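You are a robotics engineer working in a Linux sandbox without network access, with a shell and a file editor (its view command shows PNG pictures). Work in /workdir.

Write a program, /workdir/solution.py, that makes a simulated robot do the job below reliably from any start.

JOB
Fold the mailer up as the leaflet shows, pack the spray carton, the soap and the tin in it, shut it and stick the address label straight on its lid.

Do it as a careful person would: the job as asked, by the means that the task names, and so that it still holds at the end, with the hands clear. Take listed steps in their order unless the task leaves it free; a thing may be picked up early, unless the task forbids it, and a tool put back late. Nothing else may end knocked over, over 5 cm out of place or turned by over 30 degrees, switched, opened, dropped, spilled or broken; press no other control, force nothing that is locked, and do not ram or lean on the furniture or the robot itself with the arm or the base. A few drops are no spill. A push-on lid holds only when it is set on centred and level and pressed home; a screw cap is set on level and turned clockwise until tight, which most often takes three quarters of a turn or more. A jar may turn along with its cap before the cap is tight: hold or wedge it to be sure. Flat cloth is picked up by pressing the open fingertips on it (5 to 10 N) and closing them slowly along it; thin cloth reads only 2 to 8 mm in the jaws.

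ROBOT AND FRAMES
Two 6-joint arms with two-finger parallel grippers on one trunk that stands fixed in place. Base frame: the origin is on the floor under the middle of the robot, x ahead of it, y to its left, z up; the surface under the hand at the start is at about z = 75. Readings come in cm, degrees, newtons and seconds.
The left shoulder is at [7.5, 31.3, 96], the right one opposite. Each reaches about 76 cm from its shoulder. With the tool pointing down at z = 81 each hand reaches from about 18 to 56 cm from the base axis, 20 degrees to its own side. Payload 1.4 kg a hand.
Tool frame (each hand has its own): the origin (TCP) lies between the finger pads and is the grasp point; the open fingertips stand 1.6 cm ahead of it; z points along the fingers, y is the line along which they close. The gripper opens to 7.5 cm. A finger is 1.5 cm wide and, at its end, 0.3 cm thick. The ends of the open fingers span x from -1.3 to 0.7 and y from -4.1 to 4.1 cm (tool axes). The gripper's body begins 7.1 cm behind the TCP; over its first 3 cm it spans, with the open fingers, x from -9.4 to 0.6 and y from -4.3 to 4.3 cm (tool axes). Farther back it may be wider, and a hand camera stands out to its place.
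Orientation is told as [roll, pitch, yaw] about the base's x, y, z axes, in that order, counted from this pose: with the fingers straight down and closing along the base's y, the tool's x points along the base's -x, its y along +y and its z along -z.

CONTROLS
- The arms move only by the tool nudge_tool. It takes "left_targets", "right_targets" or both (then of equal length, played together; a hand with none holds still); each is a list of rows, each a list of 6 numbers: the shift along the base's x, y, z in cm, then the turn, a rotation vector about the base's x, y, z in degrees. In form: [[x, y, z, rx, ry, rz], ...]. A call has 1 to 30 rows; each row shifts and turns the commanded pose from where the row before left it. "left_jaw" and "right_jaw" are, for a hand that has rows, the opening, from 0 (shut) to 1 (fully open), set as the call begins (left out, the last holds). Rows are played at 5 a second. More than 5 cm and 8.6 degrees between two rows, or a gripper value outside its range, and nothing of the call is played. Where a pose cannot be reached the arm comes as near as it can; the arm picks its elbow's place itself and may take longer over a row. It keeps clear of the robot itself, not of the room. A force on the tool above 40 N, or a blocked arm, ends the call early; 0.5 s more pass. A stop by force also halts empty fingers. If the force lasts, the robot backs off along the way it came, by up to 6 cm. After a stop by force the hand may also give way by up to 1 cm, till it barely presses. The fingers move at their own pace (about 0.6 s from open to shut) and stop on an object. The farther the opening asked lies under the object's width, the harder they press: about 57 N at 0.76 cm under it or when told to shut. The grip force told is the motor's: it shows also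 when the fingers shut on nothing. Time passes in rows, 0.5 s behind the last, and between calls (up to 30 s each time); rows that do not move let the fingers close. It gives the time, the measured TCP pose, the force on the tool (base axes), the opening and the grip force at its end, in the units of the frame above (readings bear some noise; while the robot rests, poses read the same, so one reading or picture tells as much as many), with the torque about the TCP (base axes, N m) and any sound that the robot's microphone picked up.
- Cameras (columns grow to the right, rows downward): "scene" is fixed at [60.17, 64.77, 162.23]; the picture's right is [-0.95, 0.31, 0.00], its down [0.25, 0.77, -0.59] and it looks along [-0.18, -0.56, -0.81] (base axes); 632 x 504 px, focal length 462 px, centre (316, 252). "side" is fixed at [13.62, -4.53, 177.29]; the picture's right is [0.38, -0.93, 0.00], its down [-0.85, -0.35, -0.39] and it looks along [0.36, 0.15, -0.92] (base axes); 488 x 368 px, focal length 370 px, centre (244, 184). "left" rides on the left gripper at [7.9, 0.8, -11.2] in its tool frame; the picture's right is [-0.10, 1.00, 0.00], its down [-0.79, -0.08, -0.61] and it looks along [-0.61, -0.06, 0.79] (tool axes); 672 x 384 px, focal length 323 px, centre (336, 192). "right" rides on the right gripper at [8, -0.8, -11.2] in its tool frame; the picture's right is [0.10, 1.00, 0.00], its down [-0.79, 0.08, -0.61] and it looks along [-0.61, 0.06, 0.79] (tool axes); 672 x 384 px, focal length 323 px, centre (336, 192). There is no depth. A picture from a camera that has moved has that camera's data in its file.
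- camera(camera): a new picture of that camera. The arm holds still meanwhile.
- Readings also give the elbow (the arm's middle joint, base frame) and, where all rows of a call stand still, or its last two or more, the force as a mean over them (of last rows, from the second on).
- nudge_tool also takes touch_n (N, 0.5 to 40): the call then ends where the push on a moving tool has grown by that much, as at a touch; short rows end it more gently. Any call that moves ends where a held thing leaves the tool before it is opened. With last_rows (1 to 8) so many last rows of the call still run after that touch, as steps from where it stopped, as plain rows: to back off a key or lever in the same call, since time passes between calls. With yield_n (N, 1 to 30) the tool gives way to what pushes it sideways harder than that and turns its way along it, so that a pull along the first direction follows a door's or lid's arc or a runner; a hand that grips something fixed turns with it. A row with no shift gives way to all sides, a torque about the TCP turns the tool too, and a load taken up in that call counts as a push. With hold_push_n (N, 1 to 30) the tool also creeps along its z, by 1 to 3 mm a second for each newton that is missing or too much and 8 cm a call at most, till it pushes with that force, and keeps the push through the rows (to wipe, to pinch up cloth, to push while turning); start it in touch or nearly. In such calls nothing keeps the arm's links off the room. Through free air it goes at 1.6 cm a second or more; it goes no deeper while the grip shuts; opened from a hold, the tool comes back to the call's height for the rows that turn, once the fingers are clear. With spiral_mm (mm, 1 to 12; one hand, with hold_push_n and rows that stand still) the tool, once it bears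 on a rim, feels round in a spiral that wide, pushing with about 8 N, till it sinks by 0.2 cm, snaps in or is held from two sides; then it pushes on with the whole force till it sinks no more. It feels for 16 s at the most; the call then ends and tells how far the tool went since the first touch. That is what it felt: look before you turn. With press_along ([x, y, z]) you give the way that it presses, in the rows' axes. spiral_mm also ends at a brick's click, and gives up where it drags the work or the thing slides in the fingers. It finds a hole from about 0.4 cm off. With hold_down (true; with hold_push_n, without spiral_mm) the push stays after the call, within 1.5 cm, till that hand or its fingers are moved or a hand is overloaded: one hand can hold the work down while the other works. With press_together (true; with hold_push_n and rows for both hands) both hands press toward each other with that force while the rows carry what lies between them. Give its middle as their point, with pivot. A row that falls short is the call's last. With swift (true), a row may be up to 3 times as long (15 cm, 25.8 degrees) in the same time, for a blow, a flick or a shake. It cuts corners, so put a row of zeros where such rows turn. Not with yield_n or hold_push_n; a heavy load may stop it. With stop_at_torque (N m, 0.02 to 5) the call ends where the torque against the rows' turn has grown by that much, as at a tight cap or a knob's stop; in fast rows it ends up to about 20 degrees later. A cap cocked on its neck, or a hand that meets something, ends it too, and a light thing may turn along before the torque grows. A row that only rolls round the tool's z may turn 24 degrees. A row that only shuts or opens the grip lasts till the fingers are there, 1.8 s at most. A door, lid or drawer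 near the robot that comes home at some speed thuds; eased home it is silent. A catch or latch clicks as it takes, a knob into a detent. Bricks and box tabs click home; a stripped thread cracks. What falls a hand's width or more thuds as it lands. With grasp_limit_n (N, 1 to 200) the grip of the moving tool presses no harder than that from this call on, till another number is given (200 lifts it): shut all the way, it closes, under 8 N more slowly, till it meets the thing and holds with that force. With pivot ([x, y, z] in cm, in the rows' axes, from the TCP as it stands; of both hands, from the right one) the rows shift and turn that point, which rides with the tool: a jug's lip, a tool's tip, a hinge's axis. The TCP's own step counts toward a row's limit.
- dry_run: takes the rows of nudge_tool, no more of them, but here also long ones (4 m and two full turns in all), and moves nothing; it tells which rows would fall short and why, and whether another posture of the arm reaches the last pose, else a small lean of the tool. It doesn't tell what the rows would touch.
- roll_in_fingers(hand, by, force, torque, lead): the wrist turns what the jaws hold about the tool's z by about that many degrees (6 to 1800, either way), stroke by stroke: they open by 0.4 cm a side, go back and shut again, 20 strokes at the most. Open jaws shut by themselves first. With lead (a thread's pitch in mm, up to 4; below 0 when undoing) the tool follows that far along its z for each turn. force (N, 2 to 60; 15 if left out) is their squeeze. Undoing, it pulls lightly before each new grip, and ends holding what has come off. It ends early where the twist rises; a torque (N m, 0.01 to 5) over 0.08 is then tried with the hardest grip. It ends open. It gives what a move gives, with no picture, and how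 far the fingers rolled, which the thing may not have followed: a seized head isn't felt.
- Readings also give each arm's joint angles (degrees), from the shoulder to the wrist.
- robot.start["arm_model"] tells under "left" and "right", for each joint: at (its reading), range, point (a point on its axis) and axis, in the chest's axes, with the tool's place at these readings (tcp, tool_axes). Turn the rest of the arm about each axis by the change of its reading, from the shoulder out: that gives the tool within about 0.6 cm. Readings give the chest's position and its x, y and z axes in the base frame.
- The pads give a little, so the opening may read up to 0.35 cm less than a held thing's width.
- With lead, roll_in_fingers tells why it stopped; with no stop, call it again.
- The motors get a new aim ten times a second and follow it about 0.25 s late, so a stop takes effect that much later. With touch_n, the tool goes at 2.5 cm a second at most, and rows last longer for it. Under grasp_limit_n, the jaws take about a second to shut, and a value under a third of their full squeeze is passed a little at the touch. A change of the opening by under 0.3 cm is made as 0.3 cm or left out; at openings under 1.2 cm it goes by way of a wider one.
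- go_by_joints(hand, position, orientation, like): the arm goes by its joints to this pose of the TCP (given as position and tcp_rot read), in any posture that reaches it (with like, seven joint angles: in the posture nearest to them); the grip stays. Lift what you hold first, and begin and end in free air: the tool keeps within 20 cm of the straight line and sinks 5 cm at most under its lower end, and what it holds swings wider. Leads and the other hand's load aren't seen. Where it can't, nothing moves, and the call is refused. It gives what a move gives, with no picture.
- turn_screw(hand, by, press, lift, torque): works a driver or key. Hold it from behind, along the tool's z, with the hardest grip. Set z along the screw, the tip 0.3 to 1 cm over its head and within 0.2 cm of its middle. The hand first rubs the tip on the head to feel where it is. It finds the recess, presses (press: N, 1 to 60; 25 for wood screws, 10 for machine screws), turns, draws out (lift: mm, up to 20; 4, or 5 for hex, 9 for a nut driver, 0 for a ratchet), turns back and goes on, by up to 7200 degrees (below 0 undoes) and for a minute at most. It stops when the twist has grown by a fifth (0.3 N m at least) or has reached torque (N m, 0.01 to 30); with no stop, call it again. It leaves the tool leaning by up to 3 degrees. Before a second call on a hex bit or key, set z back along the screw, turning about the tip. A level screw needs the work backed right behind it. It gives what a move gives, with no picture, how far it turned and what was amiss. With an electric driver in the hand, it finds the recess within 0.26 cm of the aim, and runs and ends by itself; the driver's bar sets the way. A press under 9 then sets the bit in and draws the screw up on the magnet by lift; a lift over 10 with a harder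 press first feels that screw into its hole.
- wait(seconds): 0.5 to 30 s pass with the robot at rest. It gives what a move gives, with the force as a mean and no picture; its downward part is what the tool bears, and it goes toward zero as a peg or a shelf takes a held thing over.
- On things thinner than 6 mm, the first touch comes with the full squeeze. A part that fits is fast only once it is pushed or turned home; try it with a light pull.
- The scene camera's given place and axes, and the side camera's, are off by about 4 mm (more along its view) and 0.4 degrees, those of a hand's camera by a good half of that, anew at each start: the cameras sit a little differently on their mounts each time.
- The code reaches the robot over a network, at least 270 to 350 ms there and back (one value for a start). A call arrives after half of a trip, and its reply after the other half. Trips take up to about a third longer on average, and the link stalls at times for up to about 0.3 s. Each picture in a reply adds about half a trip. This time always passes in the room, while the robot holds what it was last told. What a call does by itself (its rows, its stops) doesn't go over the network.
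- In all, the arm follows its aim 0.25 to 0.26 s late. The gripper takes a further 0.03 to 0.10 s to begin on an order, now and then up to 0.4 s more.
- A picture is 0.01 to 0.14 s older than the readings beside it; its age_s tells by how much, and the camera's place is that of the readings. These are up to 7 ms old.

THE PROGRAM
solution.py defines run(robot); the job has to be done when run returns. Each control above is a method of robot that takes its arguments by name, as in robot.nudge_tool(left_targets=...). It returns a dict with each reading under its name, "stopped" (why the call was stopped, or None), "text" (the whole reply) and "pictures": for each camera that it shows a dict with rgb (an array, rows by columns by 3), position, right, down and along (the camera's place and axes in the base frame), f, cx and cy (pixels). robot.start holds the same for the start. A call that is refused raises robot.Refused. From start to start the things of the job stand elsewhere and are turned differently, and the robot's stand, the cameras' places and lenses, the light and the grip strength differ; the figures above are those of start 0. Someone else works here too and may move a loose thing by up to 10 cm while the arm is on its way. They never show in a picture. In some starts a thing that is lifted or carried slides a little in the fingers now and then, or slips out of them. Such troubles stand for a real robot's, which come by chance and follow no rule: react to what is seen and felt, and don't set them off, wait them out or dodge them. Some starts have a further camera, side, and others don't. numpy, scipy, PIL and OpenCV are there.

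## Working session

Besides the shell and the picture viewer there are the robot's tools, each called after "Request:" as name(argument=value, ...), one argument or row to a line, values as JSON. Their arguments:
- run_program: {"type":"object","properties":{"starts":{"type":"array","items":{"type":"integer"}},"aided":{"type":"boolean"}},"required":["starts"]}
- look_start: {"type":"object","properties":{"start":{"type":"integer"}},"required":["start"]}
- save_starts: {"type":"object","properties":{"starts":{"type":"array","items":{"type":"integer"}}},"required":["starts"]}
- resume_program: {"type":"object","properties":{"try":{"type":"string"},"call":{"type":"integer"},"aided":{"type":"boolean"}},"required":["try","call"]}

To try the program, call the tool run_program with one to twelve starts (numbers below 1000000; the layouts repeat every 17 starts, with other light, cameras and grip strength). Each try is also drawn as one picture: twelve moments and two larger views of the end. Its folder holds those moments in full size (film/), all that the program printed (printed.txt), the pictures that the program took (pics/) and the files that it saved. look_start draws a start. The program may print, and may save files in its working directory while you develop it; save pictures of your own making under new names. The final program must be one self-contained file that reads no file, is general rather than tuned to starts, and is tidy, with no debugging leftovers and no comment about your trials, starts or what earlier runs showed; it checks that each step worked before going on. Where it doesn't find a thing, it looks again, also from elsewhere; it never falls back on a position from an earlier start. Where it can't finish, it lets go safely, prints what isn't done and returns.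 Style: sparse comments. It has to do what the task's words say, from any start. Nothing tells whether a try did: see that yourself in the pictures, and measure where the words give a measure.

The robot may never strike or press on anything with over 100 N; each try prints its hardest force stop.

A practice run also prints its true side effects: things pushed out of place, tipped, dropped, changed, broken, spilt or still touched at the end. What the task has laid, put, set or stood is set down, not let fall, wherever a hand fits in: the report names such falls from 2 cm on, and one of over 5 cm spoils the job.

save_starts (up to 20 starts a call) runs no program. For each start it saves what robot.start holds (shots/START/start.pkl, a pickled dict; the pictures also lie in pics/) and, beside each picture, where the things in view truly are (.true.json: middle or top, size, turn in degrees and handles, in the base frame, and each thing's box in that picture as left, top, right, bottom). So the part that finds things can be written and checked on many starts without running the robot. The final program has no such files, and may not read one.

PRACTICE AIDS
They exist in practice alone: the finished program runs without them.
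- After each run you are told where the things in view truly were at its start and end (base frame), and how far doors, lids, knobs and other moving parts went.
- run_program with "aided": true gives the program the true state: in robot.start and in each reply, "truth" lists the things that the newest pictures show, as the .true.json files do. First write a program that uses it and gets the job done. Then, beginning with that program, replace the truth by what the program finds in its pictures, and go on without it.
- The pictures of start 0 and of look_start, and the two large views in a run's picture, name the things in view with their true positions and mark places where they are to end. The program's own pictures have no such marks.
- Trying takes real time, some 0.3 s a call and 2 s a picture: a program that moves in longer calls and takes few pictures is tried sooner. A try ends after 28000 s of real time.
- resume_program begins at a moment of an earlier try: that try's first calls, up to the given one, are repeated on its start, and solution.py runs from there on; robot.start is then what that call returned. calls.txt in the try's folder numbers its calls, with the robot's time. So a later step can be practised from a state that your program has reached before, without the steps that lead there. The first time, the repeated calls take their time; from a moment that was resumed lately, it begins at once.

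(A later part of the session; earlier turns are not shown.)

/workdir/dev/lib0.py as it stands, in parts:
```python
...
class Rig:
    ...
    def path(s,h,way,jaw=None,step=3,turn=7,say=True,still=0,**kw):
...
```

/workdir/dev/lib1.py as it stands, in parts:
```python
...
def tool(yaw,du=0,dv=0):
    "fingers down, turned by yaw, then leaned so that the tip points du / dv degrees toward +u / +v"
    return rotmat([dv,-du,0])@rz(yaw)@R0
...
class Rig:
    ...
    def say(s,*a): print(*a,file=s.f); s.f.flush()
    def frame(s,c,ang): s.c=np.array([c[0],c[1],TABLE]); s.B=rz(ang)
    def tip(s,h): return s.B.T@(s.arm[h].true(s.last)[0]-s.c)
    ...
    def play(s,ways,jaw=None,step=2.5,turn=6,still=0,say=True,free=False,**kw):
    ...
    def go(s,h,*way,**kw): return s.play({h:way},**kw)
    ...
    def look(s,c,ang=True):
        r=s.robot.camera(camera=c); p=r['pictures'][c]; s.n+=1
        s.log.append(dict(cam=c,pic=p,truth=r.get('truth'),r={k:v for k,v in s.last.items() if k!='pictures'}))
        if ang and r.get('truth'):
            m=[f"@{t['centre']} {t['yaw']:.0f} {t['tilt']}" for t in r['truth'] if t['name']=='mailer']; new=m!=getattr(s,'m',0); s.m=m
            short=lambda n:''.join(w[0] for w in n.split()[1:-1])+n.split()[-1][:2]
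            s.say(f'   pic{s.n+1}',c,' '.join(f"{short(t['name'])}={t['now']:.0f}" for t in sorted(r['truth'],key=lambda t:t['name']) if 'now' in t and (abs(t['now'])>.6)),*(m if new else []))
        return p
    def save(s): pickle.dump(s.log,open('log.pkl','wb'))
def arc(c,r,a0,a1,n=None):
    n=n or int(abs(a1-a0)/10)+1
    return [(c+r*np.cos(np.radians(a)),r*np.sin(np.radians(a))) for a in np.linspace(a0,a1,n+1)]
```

```bash
cd /workdir; ls; ls dev runs; cat dev/lib1.py
```

```text
dev
pics
runs
shots
solution.py
start0
dev:
__pycache__
calib.py
e1.py
e2.py
e3.py
e4.py
e5.py
e6.py
e7.py
errmodel.py
kin.py
lib0.py
lib1.py
mont.py
rect.py

runs:
002_start0
003_start16
004_start16
004_start8
005_start2
006_start16
007_start16
008_start16
009_start16
010_start3
011_start3
012_start8
013_start3
014_start3
import numpy as np, pickle, cv2, re
from scipy.spatial.transform import Rotation as Rot
np.set_printoptions(precision=2,suppress=True,linewidth=160)
R0=np.diag([-1.,1,-1]); IDX=[0,1,3,4,5,6]; TIP=np.array([.1,0,1.6]); TABLE=75.; KP=np.array([75,80,80,13,10.5,10])
def rot_of(rpy): return Rot.from_euler('xyz',rpy,degrees=True).as_matrix()@R0
def spin(a,deg):
    t=np.radians(deg); K=np.array([[0,-a[2],a[1]],[a[2],0,-a[0]],[-a[1],a[0],0]])
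    return np.eye(3)+np.sin(t)*K+(1-np.cos(t))*K@K
def rz(a): return spin((0,0,1),a)
def rotvec(R): return Rot.from_matrix(R).as_rotvec(degrees=True)
def rotmat(v): return Rot.from_rotvec(v,degrees=True).as_matrix()
def tool(yaw,du=0,dv=0):
    "fingers down, turned by yaw, then leaned so that the tip points du / dv degrees toward +u / +v"
    return rotmat([dv,-du,0])@rz(yaw)@R0
class Arm:
    def __init__(s,st,h,model=None):
        m=(model or st['arm_model'])[h]; c=np.array(st['chest position']); s.h=h
        s.at=np.array(m['at'])[IDX]; s.rng=np.array(m['range'])[IDX]
        s.pt=np.array(m['point'])[IDX]+c; s.ax=np.array(m['axis'])[IDX]; s.ax/=np.linalg.norm(s.ax,axis=1)[:,None]
        s.tcp=np.array(m['tcp'])+c; s.R=Rot.from_matrix(np.array(m['tool_axes']).T).as_matrix()
        s.cmd=s.read(st); s.q=s.ik(*s.cmd,np.array(st[h+'_joint angles'])[IDX])[0]; s.lag=np.zeros(6); s.des=s.cmd
        s.off=np.zeros(6); s.slip=np.zeros(3); s.F=np.zeros(3)
    def read(s,r): return np.array(r[s.h+'_position'],float),rot_of(r[s.h+'_tcp_rot'])
    def fk(s,q,full=False):
        R=np.eye(3);t=np.zeros(3);P=[];A=[]
        for i in range(6):
            P.append(R@s.pt[i]+t);A.append(R@s.ax[i])
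            Q=spin(s.ax[i],q[i]-s.at[i])
            t=R@(s.pt[i]-Q@s.pt[i])+t;R=R@Q
        p=R@s.tcp+t
        return (p,R@s.R,np.array(P),np.array(A)) if full else (p,R@s.R)
    def ik(s,p,R,q,it=40):
        q=np.array(q,float)
        for _ in range(it):
            p0,Ra,P,A=s.fk(q,True)
            e=np.r_[p-p0,15*np.radians(rotvec(R@Ra.T))]
            if np.linalg.norm(e)<.005:break
            J=np.vstack([np.cross(A,p0-P).T,15*A.T])
            d=np.degrees(np.linalg.solve(J.T@J+.3*np.eye(6),J.T@e))
            q=np.clip(q+d*min(1,25/np.abs(d).max()),s.rng[:,0]+3,s.rng[:,1]-3)
        return q,np.linalg.norm(e)
    def band(s,q):
        P=s.fk(q,True)[2]
        return np.array([.36,.45+.016*np.linalg.norm((P[3]-P[1])[:2]),.38,.5,.42,.42])
    def plan(s,way,step,turn):
        out=[]; p0,Ra=s.des; tip0=p0+Ra@TIP; F0=s.F
        for tip,R,F in way:
            rv=rotvec(R@Ra.T); n=int(max(np.linalg.norm(tip-tip0)/step,np.linalg.norm(rv)/turn,np.linalg.norm(F-F0)/2.5))+1
            for k in range(1,n+1):
                Q=rotmat(rv*k/n)@Ra; out.append((tip0+(tip-tip0)*k/n-Q@TIP,Q,F0+(F-F0)*k/n))
            tip0,Ra,F0=tip,R,F
        return out
    def row(s,des):
        s.F=des[2]; des=des[:2]; q,e=s.ik(*des,s.q+s.off); q=q-s.off
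        if e>.3: print('UNREACHABLE',s.h,des[0],round(e,1),q)
        b=s.band(q); s.lag=np.clip(s.lag+10*(q-s.q),-b,b); s.q=q; s.des=des
        p,R,P,A=s.fk(q,True); tau=np.cross(A,(p+R@TIP-P)/100)@s.F
        p,R=s.fk(q+s.lag+np.degrees(tau/KP)); p=p+s.slip
        d=np.r_[p-s.cmd[0],rotvec(R@s.cmd[1].T)]
        d/=max(1,np.linalg.norm(d[:3])/4.9,np.linalg.norm(d[3:])/8.5)
        s.cmd=(s.cmd[0]+d[:3],rotmat(d[3:])@s.cmd[1])
        return [float(x) for x in d]
    def true(s,r):
        q=s.ik(*s.read(r),s.q)[0]; p,R=s.fk(q+s.off); return p+R@TIP,R
class Rig:
    def __init__(s,robot):
        s.robot=robot; s.last=robot.start; s.log=[]; s.f=open('o.txt','w')
        model=robot.start.get('arm_model') or pickle.load(open('/workdir/shots/0/start.pkl','rb'))['arm_model']
        s.arm={h:Arm(robot.start,h,model) for h in('left','right')}; s.c=np.zeros(3); s.B=np.eye(3); s.n=0
    def say(s,*a): print(*a,file=s.f); s.f.flush()
    def frame(s,c,ang): s.c=np.array([c[0],c[1],TABLE]); s.B=rz(ang)
    def tip(s,h): return s.B.T@(s.arm[h].true(s.last)[0]-s.c)
    def aim(s,h): a=s.arm[h]; return s.B.T@(a.des[0]+a.des[1]@TIP-s.c),s.B.T@a.des[1]
    def play(s,ways,jaw=None,step=2.5,turn=6,still=0,say=True,free=False,**kw):
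        plans={}
        for h,way in ways.items():
            W=[];R=s.aim(h)[1]
            for w in way:
                F=(0,0,0)
                if np.ndim(w[0]): w,R,F=w[0],(R if w[1] is None else w[1]),(w[2] if len(w)>2 else F)
                W.append((s.c+s.B@np.array(w,float),s.B@R,s.B@np.array(F,float)))
            plans[h]=s.arm[h].plan(W,step,turn)
        n=max(map(len,plans.values()))+still
        for i in range(0,n,30):
            k={h+'_targets':[s.arm[h].row(P[min(j,len(P)-1)]) for j in range(i,min(n,i+30))] for h,P in plans.items()}
            if jaw is not None:k.update({h+'_jaw':jaw for h in plans})
            r=s.last=s.robot.nudge_tool(**k,**kw); s.n+=1
            extra=[l for l in r['text'].split('\n') if not re.match(r't:|left_|right_|chest|truth|.*joints allow',l)]
            if extra or r['stopped'] or r.get('sound'): s.say('   !!',s.n,r['stopped'],extra)
            if r['stopped'] or 'out of reach' in r['text']:
                for h in plans:
                    a=s.arm[h]; a.cmd=a.read(r); a.q=a.ik(*a.cmd,a.q)[0]; a.des=a.fk(a.q+a.off); a.lag*=0; a.slip*=0; a.F=np.zeros(3)
                break
        for h in plans:
            a=s.arm[h]; e=s.aim(h)[0]-s.tip(h)
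            if say: s.say(f"#{s.n} {r['t']:.0f}s",h[0],'aim',s.aim(h)[0],'err',-e,'F',s.B.T@r[h+'_wrist_force'],'gap',r[h+'_finger_gap'])
            if free: a.slip+=.5*(s.B@e)
        return r
    def go(s,h,*way,**kw): return s.play({h:way},**kw)
    def by(s,h,d,**kw): return s.go(h,s.aim(h)[0]+d,**kw)
    def look(s,c,ang=True):
        r=s.robot.camera(camera=c); p=r['pictures'][c]; s.n+=1
        s.log.append(dict(cam=c,pic=p,truth=r.get('truth'),r={k:v for k,v in s.last.items() if k!='pictures'}))
        if ang and r.get('truth'):
            m=[f"@{t['centre']} {t['yaw']:.0f} {t['tilt']}" for t in r['truth'] if t['name']=='mailer']; new=m!=getattr(s,'m',0); s.m=m
            short=lambda n:''.join(w[0] for w in n.split()[1:-1])+n.split()[-1][:2]
            s.say(f'   pic{s.n+1}',c,' '.join(f"{short(t['name'])}={t['now']:.0f}" for t in sorted(r['truth'],key=lambda t:t['name']) if 'now' in t and (abs(t['now'])>.6)),*(m if new else []))
        return p
    def save(s): pickle.dump(s.log,open('log.pkl','wb'))
def arc(c,r,a0,a1,n=None):
    n=n or int(abs(a1-a0)/10)+1
    return [(c+r*np.cos(np.radians(a)),r*np.sin(np.radians(a))) for a in np.linspace(a0,a1,n+1)]
```

```bash
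cd /workdir; cat dev/e7.py; cat dev/e5.py; cat dev/calib.py; cat dev/mont.py; cat dev/rect.py
```

```text
import sys; sys.path.insert(0,'/workdir/dev')
from lib1 import *
def run(robot):
    g=Rig(robot); T={t['name']:t for t in robot.start['truth']}
    g.frame(T['mailer']['centre'],T['mailer']['yaw']+90)
    V=-3.5
    g.play({'left':[((4,5,10),tool(-20,0,-42))],'right':[((-13.5,V,10),tool(90,8,0))]},jaw=0,free=True,say=False)
    g.go('left',(4,1,2),step=1.5,free=True,say=False); g.go('left',(4,1,0),((4,1,0),None,(0,0,-16)),step=.7)
    for jaw,tilt,F,step,up in((0,8,4,2,0),(0,20,4,2,0),(0,20,7,.4,0),(0,20,7,2,2),(0,0,4,.4,0),(1,-8,4,.4,0),(1,-8,4,2,0),(1,-8,7,2,2)):
        g.say('--',jaw,tilt,F,step,up)
        R=tool(90,tilt,0); o=R@np.array([0,3.75*jaw,0]); o=o if o[0]>0 else -o
        g.go('right',(o+(-13.6,V,4),R),jaw=jaw,say=False)
        g.go('right',o+(-13.6,V,1.2),step=1.5,free=True,say=False);  g.go('right',(o+(-13.6,V,0),None,(0,0,-2)),step=.4,say=False)
        z=g.tip('right')[2]
        g.go('right',((o[0]-12.6,V,z),None,(max(F,6),0,-2)),step=.3,still=2)
        u=g.tip('right')[0]
        g.go('right',((u,V,z),None,(F,0,0)),say=False)
        g.go('right',((u+.25,V,z+1.8),None,(F,0,up)),step=step); g.look('right')
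        g.go('right',(u-2.5,V,z+1.8),say=False); g.look('right')
    g.save()
import sys; sys.path.insert(0,'/workdir/dev')
from lib1 import *
def run(robot):
    g=Rig(robot); T={t['name']:t for t in robot.start['truth']}
    g.frame(T['mailer']['centre'],T['mailer']['yaw']+90)
    V=-3.5
    g.play({'left':[((4,5,10),tool(-20,0,-42))],'right':[((-13.5,V,10),tool(90,8,0))]},jaw=0,free=True,say=False)
    g.go('left',(4,1,2),step=1.5,free=True,say=False); g.go('left',(4,1,0),((4,1,0),None,(0,0,-16)),step=.7)
    g.go('right',(-13.6,V,1.2),step=1.5,free=True,say=False);  g.go('right',((-13.6,V,0),None,(0,0,-3)),step=.4)
    z=g.tip('right')[2]
    g.go('right',((-12.7,V,z),None,(7,0,-3)),step=.3,still=2)
    u=g.tip('right')[0]
    g.go('right',((u,V,z),None,(7,0,0)),((u+.1,V,z+1.2),None,(7,0,0)),step=.4); g.look('right')
    g.go('right',((u+.7,V,z+3),None,(6,0,-2)),step=.4); g.look('right')
    g.go('right',((u+2,V,z+4.7),tool(90,30,0),(4,0,-3)),step=.4); g.look('right')
    def sweep(a0,a1,r=5):
        return [((u,V-1,zz+.3),tool(90,float(np.interp(a,[60,90,180],[30,25,0])),float(np.interp(a,[60,130],[0,25])))) for (u,zz),a in zip(arc(-5.64,r,180-a0,180-a1,5),np.linspace(a0,a1,6))]
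    prev=55
    for a in(60,85,110,130,150,170):
        g.go('right',*sweep(prev,a),step=1); g.look('right')
        g.go('right',*sweep(a,25),step=1.5,say=False); g.look('right'); prev=25
    g.last=robot.wait(seconds=20); g.look('right'); g.look('scene')
    g.save()
import sys; sys.path.insert(0,'/workdir/dev')
from rect import *; from kin import *
from scipy.optimize import least_squares
from scipy import ndimage as ndi
HALF=[(-11.45,0),(-11.7,.7),(-12.5,1.1),(-12.5,9.48),(-12.35,9.48),(-12.2,12.1),(-10.8,14.55),(-6.3,14.55),(-5.9,14.3),None,(-5.7,14.8),(-5.7,16.73),(-5.4,16.73),(-5.1,24.),(5.1,24.),(5.4,16.73),(5.7,16.73),(5.7,14.8),None,
(5.9,14.3),(6.3,14.55),(10.8,14.55),(12.2,12.1),(12.3,10.2),None,(13.,10.2),(14.,11.9),(15.5,13.4),(17.3,14.6),(20.6,14.6),(22.7,8.75),(23.5,8.7),(23.5,8.3),(28,8.2),(29.2,7.6),(29.65,6.4),(29.65,0)]
def samples(H=HALF,ds=.4):
    P=[];N=[];I=[]
    for i,(a,b) in enumerate(zip(H[:-1],H[1:])):
        if a is None or b is None: continue
        a=np.array(a);b=np.array(b);L=np.linalg.norm(b-a)
        if L<1: continue
        n=int(L/ds); t=(b-a)/L
        for k in range(n):
            p=a+(b-a)*(k+.5)/n
            for sg in(1,-1): P.append([p[0],sg*p[1]]);N.append([-t[1],sg*t[0]]);I.append((i,(k+.5)/n))
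    return np.array(P),np.array(N),np.array(I)
def tealness(rgb):
    f=rgb.astype(np.float32); return ((f[...,1]+f[...,2])/2-f[...,0])
def moved(pic,x):
    Q=Rot.from_rotvec(x[3:]).as_matrix(); p=dict(pic)
    p['position']=np.array(pic['position'])+x[:3]
    for k in('right','down','along'): p[k]=Q@np.array(pic[k])
    return p
def world(P,c,ang,z):
    a=np.radians(ang); return np.c_[c[0]+P[:,0]*np.cos(a)-P[:,1]*np.sin(a),c[1]+P[:,0]*np.sin(a)+P[:,1]*np.cos(a),np.full(len(P),z)]
def fitcam(pic,c,ang,H=HALF,x=None):
    P,N,I=samples(H); X=world(P,c,ang,75.3); Xn=world(P+.05*N,c,ang,75.3)
    T=cv2.GaussianBlur(tealness(pic['rgb']),(0,0),.8); h,w=T.shape
    lev=np.median(T[T>35]) if (T>35).any() else 60
    ranges=(35,25,15,8,4,3,3) if x is None else (4,3,3)
    x=np.zeros(6) if x is None else x
    for rng in ranges:
        cam=moved(pic,x); a=proj(cam,X); b=proj(cam,Xn)
        t=proj(cam,world(P+.05*N[:,::-1]*[1,-1],c,ang,75.3))-a; n=t[:,::-1]*[1,-1]; n/=np.linalg.norm(n,axis=1)[:,None]; n*=np.sign(((b-a)*n).sum(1))[:,None]
        ok=(a[:,0]>3)&(a[:,0]<w-3)&(a[:,1]>3)&(a[:,1]<h-3)&((X-cam['position'])@cam['along']>2)
        s=np.arange(-rng-2,rng+2.01,.5)
        q=a[:,None]+s[None,:,None]*n[:,None]-.5
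        v=ndi.map_coordinates(T,[q[...,1],q[...,0]],order=1,mode='nearest')
        gr=v[:,:-4]-v[:,4:]; k=(gr*(1-.4*np.abs(s[2:-2])/rng)).argmax(1); ii=np.arange(len(k))
        ok&=gr[ii,k]>.35*lev
        kk=np.clip(k,1,gr.shape[1]-2); y0,y1,y2=gr[ii,kk-1],gr[ii,kk],gr[ii,kk+1]
        off=s[2:-2][kk]+.25*np.clip((y0-y2)/np.minimum(y0-2*y1+y2,-1e-3),-2,2)
        tgt=a+off[:,None]*n
        f=lambda x:np.r_[((proj(moved(pic,x),X[ok])-tgt[ok])*n[ok]).sum(1),x[:3]*.3,x[3:]*5]
        x=least_squares(f,x,loss='cauchy',f_scale=max(.5,rng/5)).x
    r=f(x)[:-6]; scale=((b-a)*n).sum(1)/.05
    return x,np.median(np.abs(r)),(np.abs(r)<1.5).sum(),I[ok],-r/scale[ok]
if __name__=='__main__':
    out=[]
    for s in(8,16):
        L=pickle.load(open(f'/workdir/runs/004_start{s}/log.pkl','rb')); m=truth(s)['mailer']
        c=m['centre'];ang=m['yaw']+90
        S=np.zeros((49*25,54*25,3));W=np.zeros((49*25,54*25,1))
        for e in L:
            if 'cam' not in e: continue
            x,med,n,I,r=fitcam(e['pic'],c,ang)
            print(e['cam'],np.round(x[:3],2),np.round(np.degrees(x[3:]),1),round(med,2),n)
            out.append(dict(s=s,e={k:v for k,v in e.items() if k!='pic'},x=x,med=med,n=n,I=I,r=r))
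        pickle.dump(out,open('/tmp/cal.pkl','wb'))
    I=np.vstack([o['I'] for o in out]); r=np.concatenate([o['r'] for o in out])
    for i in np.unique(I[:,0]):
        k=I[:,0]==i; print(HALF[int(i)],HALF[int(i)+1],[round(float(np.median(r[k&(I[:,1]>=a)&(I[:,1]<a+.34)])),2) for a in(0,.33,.66)])
import sys,glob,os,numpy as np,cv2
# usage: mont.py run cols scale [ids...] ; pictures of a run in one sheet
run=sorted(glob.glob(f'/workdir/runs/{sys.argv[1]}*'))[-1] if sys.argv[1]!='last' else sorted(glob.glob('/workdir/runs/*'),key=os.path.getmtime)[-1]
cols=int(sys.argv[2]); sc=float(sys.argv[3])
fs=sorted(f for f in glob.glob(run+'/pics/*.png') if not os.path.basename(f).startswith('000'))
sel=sys.argv[4:]
for a in list(sel):
    if a in('scene','side','left','right'): fs=[f for f in fs if a in os.path.basename(f)]; sel.remove(a)
    elif ':' in a: i,j=a.split(':'); fs=fs[int(i or 0):int(j) if j else None]; sel.remove(a)
if sel: fs=[f for f in fs if str(int(os.path.basename(f).split('_')[0])) in sel]
W,H=int(672*sc),int((504 if any('scene' in f for f in fs) else 384)*sc)
ims=[]
for f in fs:
    im=cv2.imread(f); n=os.path.basename(f)[:-4]
    im=(255*(im/255.)**0.8).astype(np.uint8)
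    im=cv2.resize(im,None,fx=sc,fy=sc,interpolation=cv2.INTER_AREA if sc<1 else cv2.INTER_CUBIC)
    c=np.zeros((H,W,3),np.uint8); im=im[:H,:W]; c[:im.shape[0],:im.shape[1]]=im
    cv2.putText(c,n,(4,16),0,.55,(0,0,255),2); ims.append(c)
while len(ims)%cols: ims.append(ims[0]*0)
cv2.imwrite('/tmp/m.png',np.vstack([np.hstack(ims[i:i+cols]) for i in range(0,len(ims),cols)]))
print(run,len(fs))
import pickle,json,numpy as np,cv2,glob
from PIL import Image
def truth(s):
    seen={}
    for f in sorted(glob.glob(f'/workdir/shots/{s}/pics/*.true.json')):
        for t in json.load(open(f))['things']: seen[t['name']]=t
    return seen
def proj(pic,P):
    d=P-np.array(pic['position']); z=d@np.array(pic['along'])
    return np.stack([pic['cx']+pic['f']*(d@np.array(pic['right']))/z,pic['cy']+pic['f']*(d@np.array(pic['down']))/z],-1)
def rect(pic,c,ang,z,ur,vr,ppc):
    us=np.arange(ur[1],ur[0],-1/ppc); vs=np.arange(vr[1],vr[0],-1/ppc)
    U,V=np.meshgrid(us,vs,indexing='ij')
    a=np.radians(ang)
    P=np.stack([c[0]+U*np.cos(a)-V*np.sin(a),c[1]+U*np.sin(a)+V*np.cos(a),0*U+z],-1)
    px=proj(pic,P).astype(np.float32)-0.5
    return cv2.remap(pic['rgb'],px[...,0],px[...,1],cv2.INTER_CUBIC)
def loadpic(path):
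    p=json.load(open(path+'.json')); p['rgb']=np.array(Image.open(path+'.png').convert('RGB')); return p
def grid(im,ur,vr,ppc,step=2):
    im=im.copy()
    for u in range(int(np.ceil(ur[0]/step))*step,int(ur[1]),step):
        y=int((ur[1]-u)*ppc); cv2.putText(im,str(u),(0,y),0,.45,(255,0,0),1)
        for v in range(int(np.ceil(vr[0]/step))*step,int(vr[1]),step):
            x=int((vr[1]-v)*ppc); cv2.circle(im,(x,y),1,(255,0,0),-1); cv2.putText(im,str(v),(x,12),0,.45,(255,0,0),1)
    return im
if __name__=='__main__':
    for s,cam in((16,'scene'),(7,'scene')):
        d=pickle.load(open(f'/workdir/shots/{s}/start.pkl','rb')); T=truth(s)
        m=T['mailer']
        im=rect(d['pictures'][cam],m['centre'],m['yaw']+90,75.25,(-16,33),(-27,27),25)
        Image.fromarray(grid(im,(-16,33),(-27,27),25)).save(f'/tmp/r{s}.png')
    import collections
    acc=collections.defaultdict(list)
    for s in range(17):
        T=truth(s); m=T['mailer']
        ax=[t['axis'] for n,t in T.items() if n in('mailer front wall',)]
        a=np.radians(m['yaw']+90); R=np.array([[np.cos(a),np.sin(a)],[-np.sin(a),np.cos(a)]])
        for n,t in T.items():
            if n.startswith('mailer ') and 'pivot' in t:
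                f=lambda p:R@(np.array(p[:2])-m['centre'][:2])
                acc[n].append(np.r_[f(t['centre']),f(t['pivot']),f(t['handles'][0]) if 'handles' in t else [0,0],R@np.array(t['axis'][:2])])
    for n,v in sorted(acc.items()): print(n,len(v),np.round(np.mean(v,0),2))
```

View /workdir/start0/pics/000_scene.png

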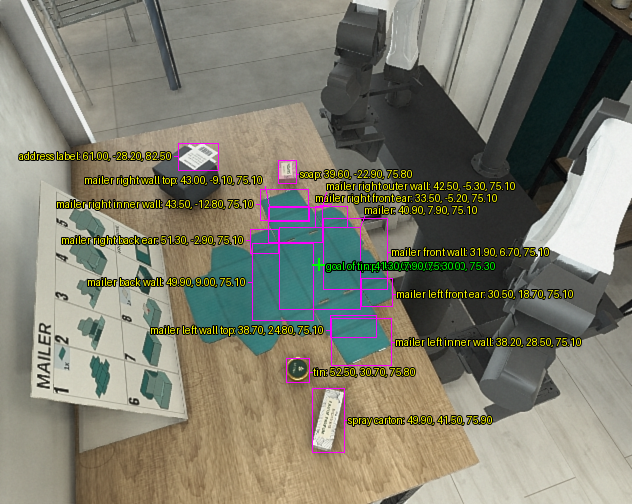

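```bash
cd /workdir; cat > dev/e8.py <<'EOF'
import sys; sys.path.insert(0,'/workdir/dev')
from lib1 import *
def run(robot):
    g=Rig(robot); T={t['name']:t for t in robot.start['truth']}
    g.frame(T['mailer']['centre'],T['mailer']['yaw']+90)
    V=-3.5
    g.play({'left':[((4.5,5,10),tool(-20,0,-42))],'right':[((-13.5,V,10),tool(90,-3,0))]},jaw=0,free=True,say=False)
    g.go('left',(4.5,3,2),step=1.5,free=True,say=False); g.go('left',(4.5,3,0),((4.5,3,0),None,(0,0,-16)),step=.7)
    g.go('right',(-13.6,V,1.2),step=1.5,free=True,say=False);  g.go('right',((-13.6,V,0),None,(0,0,-2)),step=.4)
    z=g.tip('right')[2]
    g.go('right',((-12.6,V,z),None,(6,0,-2)),step=.3,still=2)
    u=g.tip('right')[0]
    g.go('right',((u,V,z),None,(4,0,0)),((u+.25,V,z+1.8),None,(4,0,0)),step=.4); g.look('right')
    g.go('right',((u+.8,V,z+3),None,(4,0,-1)),step=.4); g.look('right')
    g.go('right',((u+2,V,z+4.5),tool(90,30,0),(3,0,-3)),step=.4); g.look('right')
    def sweep(a0,a1,r=5):
        return [((u,V-1,zz+.3),tool(90,float(np.interp(a,[60,90,180],[30,25,0])),float(np.interp(a,[60,130],[0,25])))) for (u,zz),a in zip(arc(-5.64,r,180-a0,180-a1,5),np.linspace(a0,a1,6))]
    prev=55
    for a in(60,85,110,130,150,170):
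        g.go('right',*sweep(prev,a),step=1); g.look('right')
        g.go('right',*sweep(a,25),step=1.5,say=False); g.look('right'); prev=25
    g.last=robot.wait(seconds=20); g.look('right'); g.look('scene')
    g.save()
EOF
cp dev/e8.py solution.py
```

```text
(no output)
```

Request:
run_program(
  starts=[3],
  aided=true,
)

```text
start 3: the program ran to its end; ended at 88 s after 39 calls; force stops 0; side effects: order box is still touched; picture: runs/015_start3/film.png
truly, at the start (base frame, cm): mailer middle [40.2, 9.3, 75.1], turned -89.0 degrees; spray carton middle [42.0, 47.9, 75.9], turned -149.0 degrees; mailer inside top [40.6, 9.3, 75.3], turned -89.0 degrees; soap middle [31.4, -19.2, 75.8], turned 57.0 degrees; tin middle [29.3, 31.5, 75.8], turned 24.0 degrees; address label middle [54.8, -23.6, 82.5], turned -67.0 degrees; mailer left front ear middle [30.9, 21.1, 75.1], turned to -0.0 degrees (shut 90.0, open 0.0); mailer right front ear middle [31.5, -2.9, 75.1], turned to -0.0 degrees (shut 90.0, open 0.0); mailer left outer wall middle [39.9, 22.6, 75.1], turned to -0.0 degrees (shut 90.0, open 0.0); mailer left wall top middle [39.8, 26.3, 75.1], turned to 0.0 degrees (shut 90.0, open 0.0); mailer left inner wall middle [39.7, 30.1, 75.1], turned to 0.0 degrees (shut 90.0, open 0.0); mailer front wall middle [31.1, 9.1, 75.1], turned to 0.0 degrees (shut 90.0, open 0.0); mailer right wall top middle [40.6, -7.8, 75.1], turned to 0.0 degrees (shut 90.0, open 0.0); mailer right outer wall middle [40.5, -4.0, 75.1], turned to -0.0 degrees (shut 90.0, open 0.0); mailer right inner wall middle [40.6, -11.5, 75.1], turned to 0.0 degrees (shut 90.0, open 0.0); mailer left back ear middle [48.9, 21.5, 75.1], turned to 0.0 degrees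 (shut 90.0, open 0.0)
truly, at the end (base frame, cm): mailer middle [40.2, 9.2, 75.1], turned -88.0 degrees; spray carton middle [42.0, 47.9, 75.9], turned -149.0 degrees; mailer inside top [40.6, 9.2, 75.3], turned -88.0 degrees; soap middle [31.4, -19.2, 75.8], turned 57.0 degrees; tin middle [29.3, 31.5, 75.8], turned 24.0 degrees; address label middle [54.8, -23.6, 82.5], turned -67.0 degrees; mailer back wall middle [49.3, 9.5, 75.1], turned to 0.0 degrees (shut 90.0, open 0.0); mailer front wall middle [31.2, 9.0, 75.2], turned to 0.4 degrees (shut 90.0, open 0.0); mailer right front ear middle [31.6, -3.0, 75.2], turned to 0.0 degrees (shut 90.0, open 0.0); mailer left back ear middle [48.9, 21.5, 75.2], turned to 0.0 degrees (shut 90.0, open 0.0); mailer left outer wall middle [39.9, 22.5, 75.2], turned to 0.0 degrees (shut 90.0, open 0.0); mailer right outer wall middle [40.6, -4.1, 75.2], turned to 0.1 degrees (shut 90.0, open 0.0); mailer left wall top middle [39.8, 26.3, 75.2], turned to -0.0 degrees (shut 90.0, open 0.0); mailer lid middle [58.3, 9.7, 75.2], turned to -0.0 degrees (shut 90.0, open 0.0); mailer left lid wing middle [57.9, 21.0, 75.1], turned to 0.0 degrees (shut 90.0, open 0.0); mailer left front ear middle [30.9, 21.0, 75.2], turned to 0.0 degrees (shut 90.0, open 0.0)
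truly, parts that move: mailer left front ear turns from 90 (shut) to 0 (open) degrees: -0 at the start, -0 to -0 on the way, 0 at the end; mailer right front ear turns from 90 (shut) to 0 (open) degrees: -0 at the start, -0 to -0 on the way, 0 at the end; mailer left outer wall turns from 90 (shut) to 0 (open) degrees: -0 at the start, -0 to -0 on the way, 0 at the end; mailer left wall top turns from 90 (shut) to 0 (open) degrees: 0 at the start, 0 to 0 on the way, -0 at the end; mailer left inner wall turns from 90 (shut) to 0 (open) degrees: 0 at the start, 0 to 0 on the way, 0 at the end; mailer front wall turns from 90 (shut) to 0 (open) degrees: 0 at the start, 0 to 0.4 on the way, 0.4 at the end; mailer right wall top turns from 90 (shut) to 0 (open) degrees: 0 at the start, 0 to 0 on the way, -0 at the end; mailer right outer wall turns from 90 (shut) to 0 (open) degrees: -0 at the start, -0 to 0.1 on the way, 0.1 at the end
```

```bash
cd /workdir; cat $(ls -dt runs/*|head -1)/o.txt; python3 dev/mont.py last 4 0.5
```

```text
#3 9s l aim [4.5 3.  0. ] err [-0.09  0.13 -0.21] F [-2.89  0.75 17.9 ] gap 0.0
#5 13s r aim [-13.6  -3.5   0. ] err [-0.37 -0.32  0.12] F [ 1.7  -0.23  4.8 ] gap 0.0
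#6 15s r aim [-12.6   -3.5    0.12] err [-0.13 -0.69  0.05] F [-9.16 -3.54  2.5 ] gap 0.0
#7 17s r aim [-12.48  -3.5    1.92] err [2.28 0.23 1.12] F [ 1.65  3.07 -1.4 ] gap 0.0
   pic9 right  @[40.2, 9.2, 75.1] -88 0
#9 19s r aim [-11.93  -3.5    3.12] err [2.39 0.24 0.73] F [ 0.74  2.29 -1.8 ] gap 0.0
   pic11 right 
#11 22s r aim [-10.73  -3.5    4.62] err [ 0.69 -0.25 -0.08] F [ 1.4   0.18 -0.3 ] gap 0.0
   pic13 right 
#13 25s r aim [-8.14 -4.5   4.63] err [ 0.02 -0.24  0.3 ] F [-1.39  0.42 -2.3 ] gap 0.0
   pic15 right 
   pic17 right 
#17 31s r aim [-6.08 -4.5   5.28] err [ 0.16 -0.02  0.46] F [0.86 3.39 0.4 ] gap 0.0
   pic19 right 
   pic21 right 
#21 38s r aim [-3.93 -4.5   5.  ] err [ 0.06 -0.01  0.35] F [ 1.97  3.87 -0.8 ] gap 0.0
   pic23 right 
   pic25 right 
#25 44s r aim [-2.43 -4.5   4.13] err [-0.11 -0.4  -0.4 ] F [-3.04 -2.25  0.2 ] gap 0.0
   pic27 right 
   pic29 right 
#29 53s r aim [-1.31 -4.5   2.8 ] err [-0.13 -0.32 -0.11] F [-5.26 -3.61  1.  ] gap 0.0
   pic31 right 
   pic33 right 
#33 61s r aim [-0.72 -4.5   1.17] err [-0.09 -0.38 -0.22] F [-4.67 -3.82  0.7 ] gap 0.0
   pic35 right 
   pic37 right 
   pic38 right 
   pic39 scene 
/workdir/runs/015_start3 17
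```

```bash
cd /workdir; cat > dev/e9.py <<'EOF'
import sys; sys.path.insert(0,'/workdir/dev')
from lib1 import *
def ang(r):
    short=lambda n:''.join(w[0] for w in n.split()[1:-1])+n.split()[-1][:2]
    return ' '.join(f"{short(t['name'])}={t['now']:.1f}" for t in sorted(r.get('truth',[]),key=lambda t:t['name']) if 'now' in t and abs(t['now'])>.15)
def run(robot):
    g=Rig(robot); T={t['name']:t for t in robot.start['truth']}
    g.frame(T['mailer']['centre'],T['mailer']['yaw']+90)
    V=-3.5
    g.play({'left':[((4.5,5,10),tool(-20,0,-42))],'right':[((-13.5,V,10),tool(90,-3,0))]},jaw=0,free=True,say=False)
    g.go('left',(4.5,1,2),step=1.5,free=True,say=False); g.go('left',(4.5,1,0),((4.5,1,0),None,(0,0,-16)),step=.7)
    for name,jaw,R,off,F in(('wedge',0,tool(90,10,0),(0,0,0),3),('wedge',0,tool(90,10,0),(0,0,0),6),('pad',1,tool(90,8,0),(0,3.75,0),3),('pad',1,tool(90,8,0),(0,3.75,0),6),
                       ('nose',0,tool(0,5,0),(-.5,0,0),3),('nose',0,tool(0,5,0),(-.5,0,0),6)):
        g.say('--',name,F)
        o=R@np.array(off); o=o if o[0]*(1 if jaw else -1)>0 else -o
        g.go('right',(o+(-13.8,V,4),R),jaw=jaw,say=False); g.look('right')
        g.go('right',o+(-13.8,V,1.2),step=1.5,free=True,say=False);  g.go('right',(o+(-13.8,V,0),None,(0,0,-2)),step=.4)
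        z=g.tip('right')[2]
        g.go('right',((o[0]-12.6,V,z),None,(F+2,0,-2)),step=.3,still=2); g.look('right')
        u=g.tip('right')[0]
        r=g.go('right',((u,V,z),None,(F,0,0))); g.say('     ',ang(r))
        for dz in(.15,.3,.5,.8,1.2,1.8):
            r=g.go('right',((u+.1*dz,V,z+dz),None,(F,0,0))); g.say('     ',ang(r))
        g.look('right')
        g.go('right',(u-2.5,V,z+1.8),say=False)
    g.save()
EOF
cp dev/e9.py solution.py
```

```text
(no output)
```

Request:
run_program(
  starts=[3],
  aided=true,
)

```text
start 3: the program ran to its end; ended at 115 s after 93 calls; force stops 0; side effects: order box is still touched; picture: runs/016_start3/film.png
truly, at the start (base frame, cm): mailer middle [40.2, 9.3, 75.1], turned -89.0 degrees; spray carton middle [42.0, 47.9, 75.9], turned -149.0 degrees; mailer inside top [40.6, 9.3, 75.3], turned -89.0 degrees; soap middle [31.4, -19.2, 75.8], turned 57.0 degrees; tin middle [29.3, 31.5, 75.8], turned 24.0 degrees; address label middle [54.8, -23.6, 82.5], turned -67.0 degrees; mailer left front ear middle [30.9, 21.1, 75.1], turned to -0.0 degrees (shut 90.0, open 0.0); mailer right front ear middle [31.5, -2.9, 75.1], turned to -0.0 degrees (shut 90.0, open 0.0); mailer left outer wall middle [39.9, 22.6, 75.1], turned to -0.0 degrees (shut 90.0, open 0.0); mailer left wall top middle [39.8, 26.3, 75.1], turned to 0.0 degrees (shut 90.0, open 0.0); mailer left inner wall middle [39.7, 30.1, 75.1], turned to 0.0 degrees (shut 90.0, open 0.0); mailer front wall middle [31.1, 9.1, 75.1], turned to 0.0 degrees (shut 90.0, open 0.0); mailer right wall top middle [40.6, -7.8, 75.1], turned to 0.0 degrees (shut 90.0, open 0.0); mailer right outer wall middle [40.5, -4.0, 75.1], turned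 to -0.0 degrees (shut 90.0, open 0.0); mailer right inner wall middle [40.6, -11.5, 75.1], turned to 0.0 degrees (shut 90.0, open 0.0); mailer left back ear middle [48.9, 21.5, 75.1], turned to 0.0 degrees (shut 90.0, open 0.0)
truly, at the end (base frame, cm): mailer middle [40.5, 9.1, 75.1], turned -88.0 degrees; spray carton middle [42.0, 47.9, 75.9], turned -149.0 degrees; mailer inside top [40.9, 9.2, 75.3], turned -88.0 degrees; soap middle [31.4, -19.2, 75.8], turned 57.0 degrees; tin middle [29.3, 31.5, 75.8], turned 24.0 degrees; address label middle [54.8, -23.6, 82.5], turned -67.0 degrees; mailer back wall middle [49.6, 9.5, 75.2], turned to 0.0 degrees (shut 90.0, open 0.0); mailer front wall middle [31.4, 8.8, 75.2], turned to 0.7 degrees (shut 90.0, open 0.0); mailer right front ear middle [32.0, -3.2, 75.2], turned to 0.0 degrees (shut 90.0, open 0.0); mailer left back ear middle [48.9, 21.5, 75.2], turned to 0.0 degrees (shut 90.0, open 0.0); mailer left outer wall middle [39.9, 22.4, 75.2], turned to 0.3 degrees (shut 90.0, open 0.0); mailer lid middle [58.5, 9.9, 75.2], turned to -0.0 degrees (shut 90.0, open 0.0); mailer right back ear middle [49.9, -2.5, 75.2], turned to 0.1 degrees (shut 90.0, open 0.0); mailer left wall top middle [39.8, 26.2, 75.2], turned to -0.0 degrees (shut 90.0, open 0.0); mailer right outer wall middle [41.0, -4.1, 75.2], turned to 0.1 degrees (shut 90.0, open 0.0); mailer left lid wing middle [58.0, 21.1, 75.2], turned to -0.0 degrees (shut 90.0, open 0.0)
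truly, parts that move: mailer left front ear turns from 90 (shut) to 0 (open) degrees: -0 at the start, -0 to -0 on the way, 0 at the end; mailer right front ear turns from 90 (shut) to 0 (open) degrees: -0 at the start, -0 to -0 on the way, 0 at the end; mailer left outer wall turns from 90 (shut) to 0 (open) degrees: -0 at the start, -0 to 0.4 on the way, 0.3 at the end; mailer left wall top turns from 90 (shut) to 0 (open) degrees: 0 at the start, 0 to 0 on the way, -0 at the end; mailer left inner wall turns from 90 (shut) to 0 (open) degrees: 0 at the start, 0 to 0 on the way, 0 at the end; mailer front wall turns from 90 (shut) to 0 (open) degrees: 0 at the start, 0 to 10.1 on the way, 0.7 at the end; mailer right wall top turns from 90 (shut) to 0 (open) degrees: 0 at the start, 0 to 0 on the way, -0 at the end; mailer right outer wall turns from 90 (shut) to 0 (open) degrees: -0 at the start, -0 to 0.1 on the way, 0.1 at the end
```

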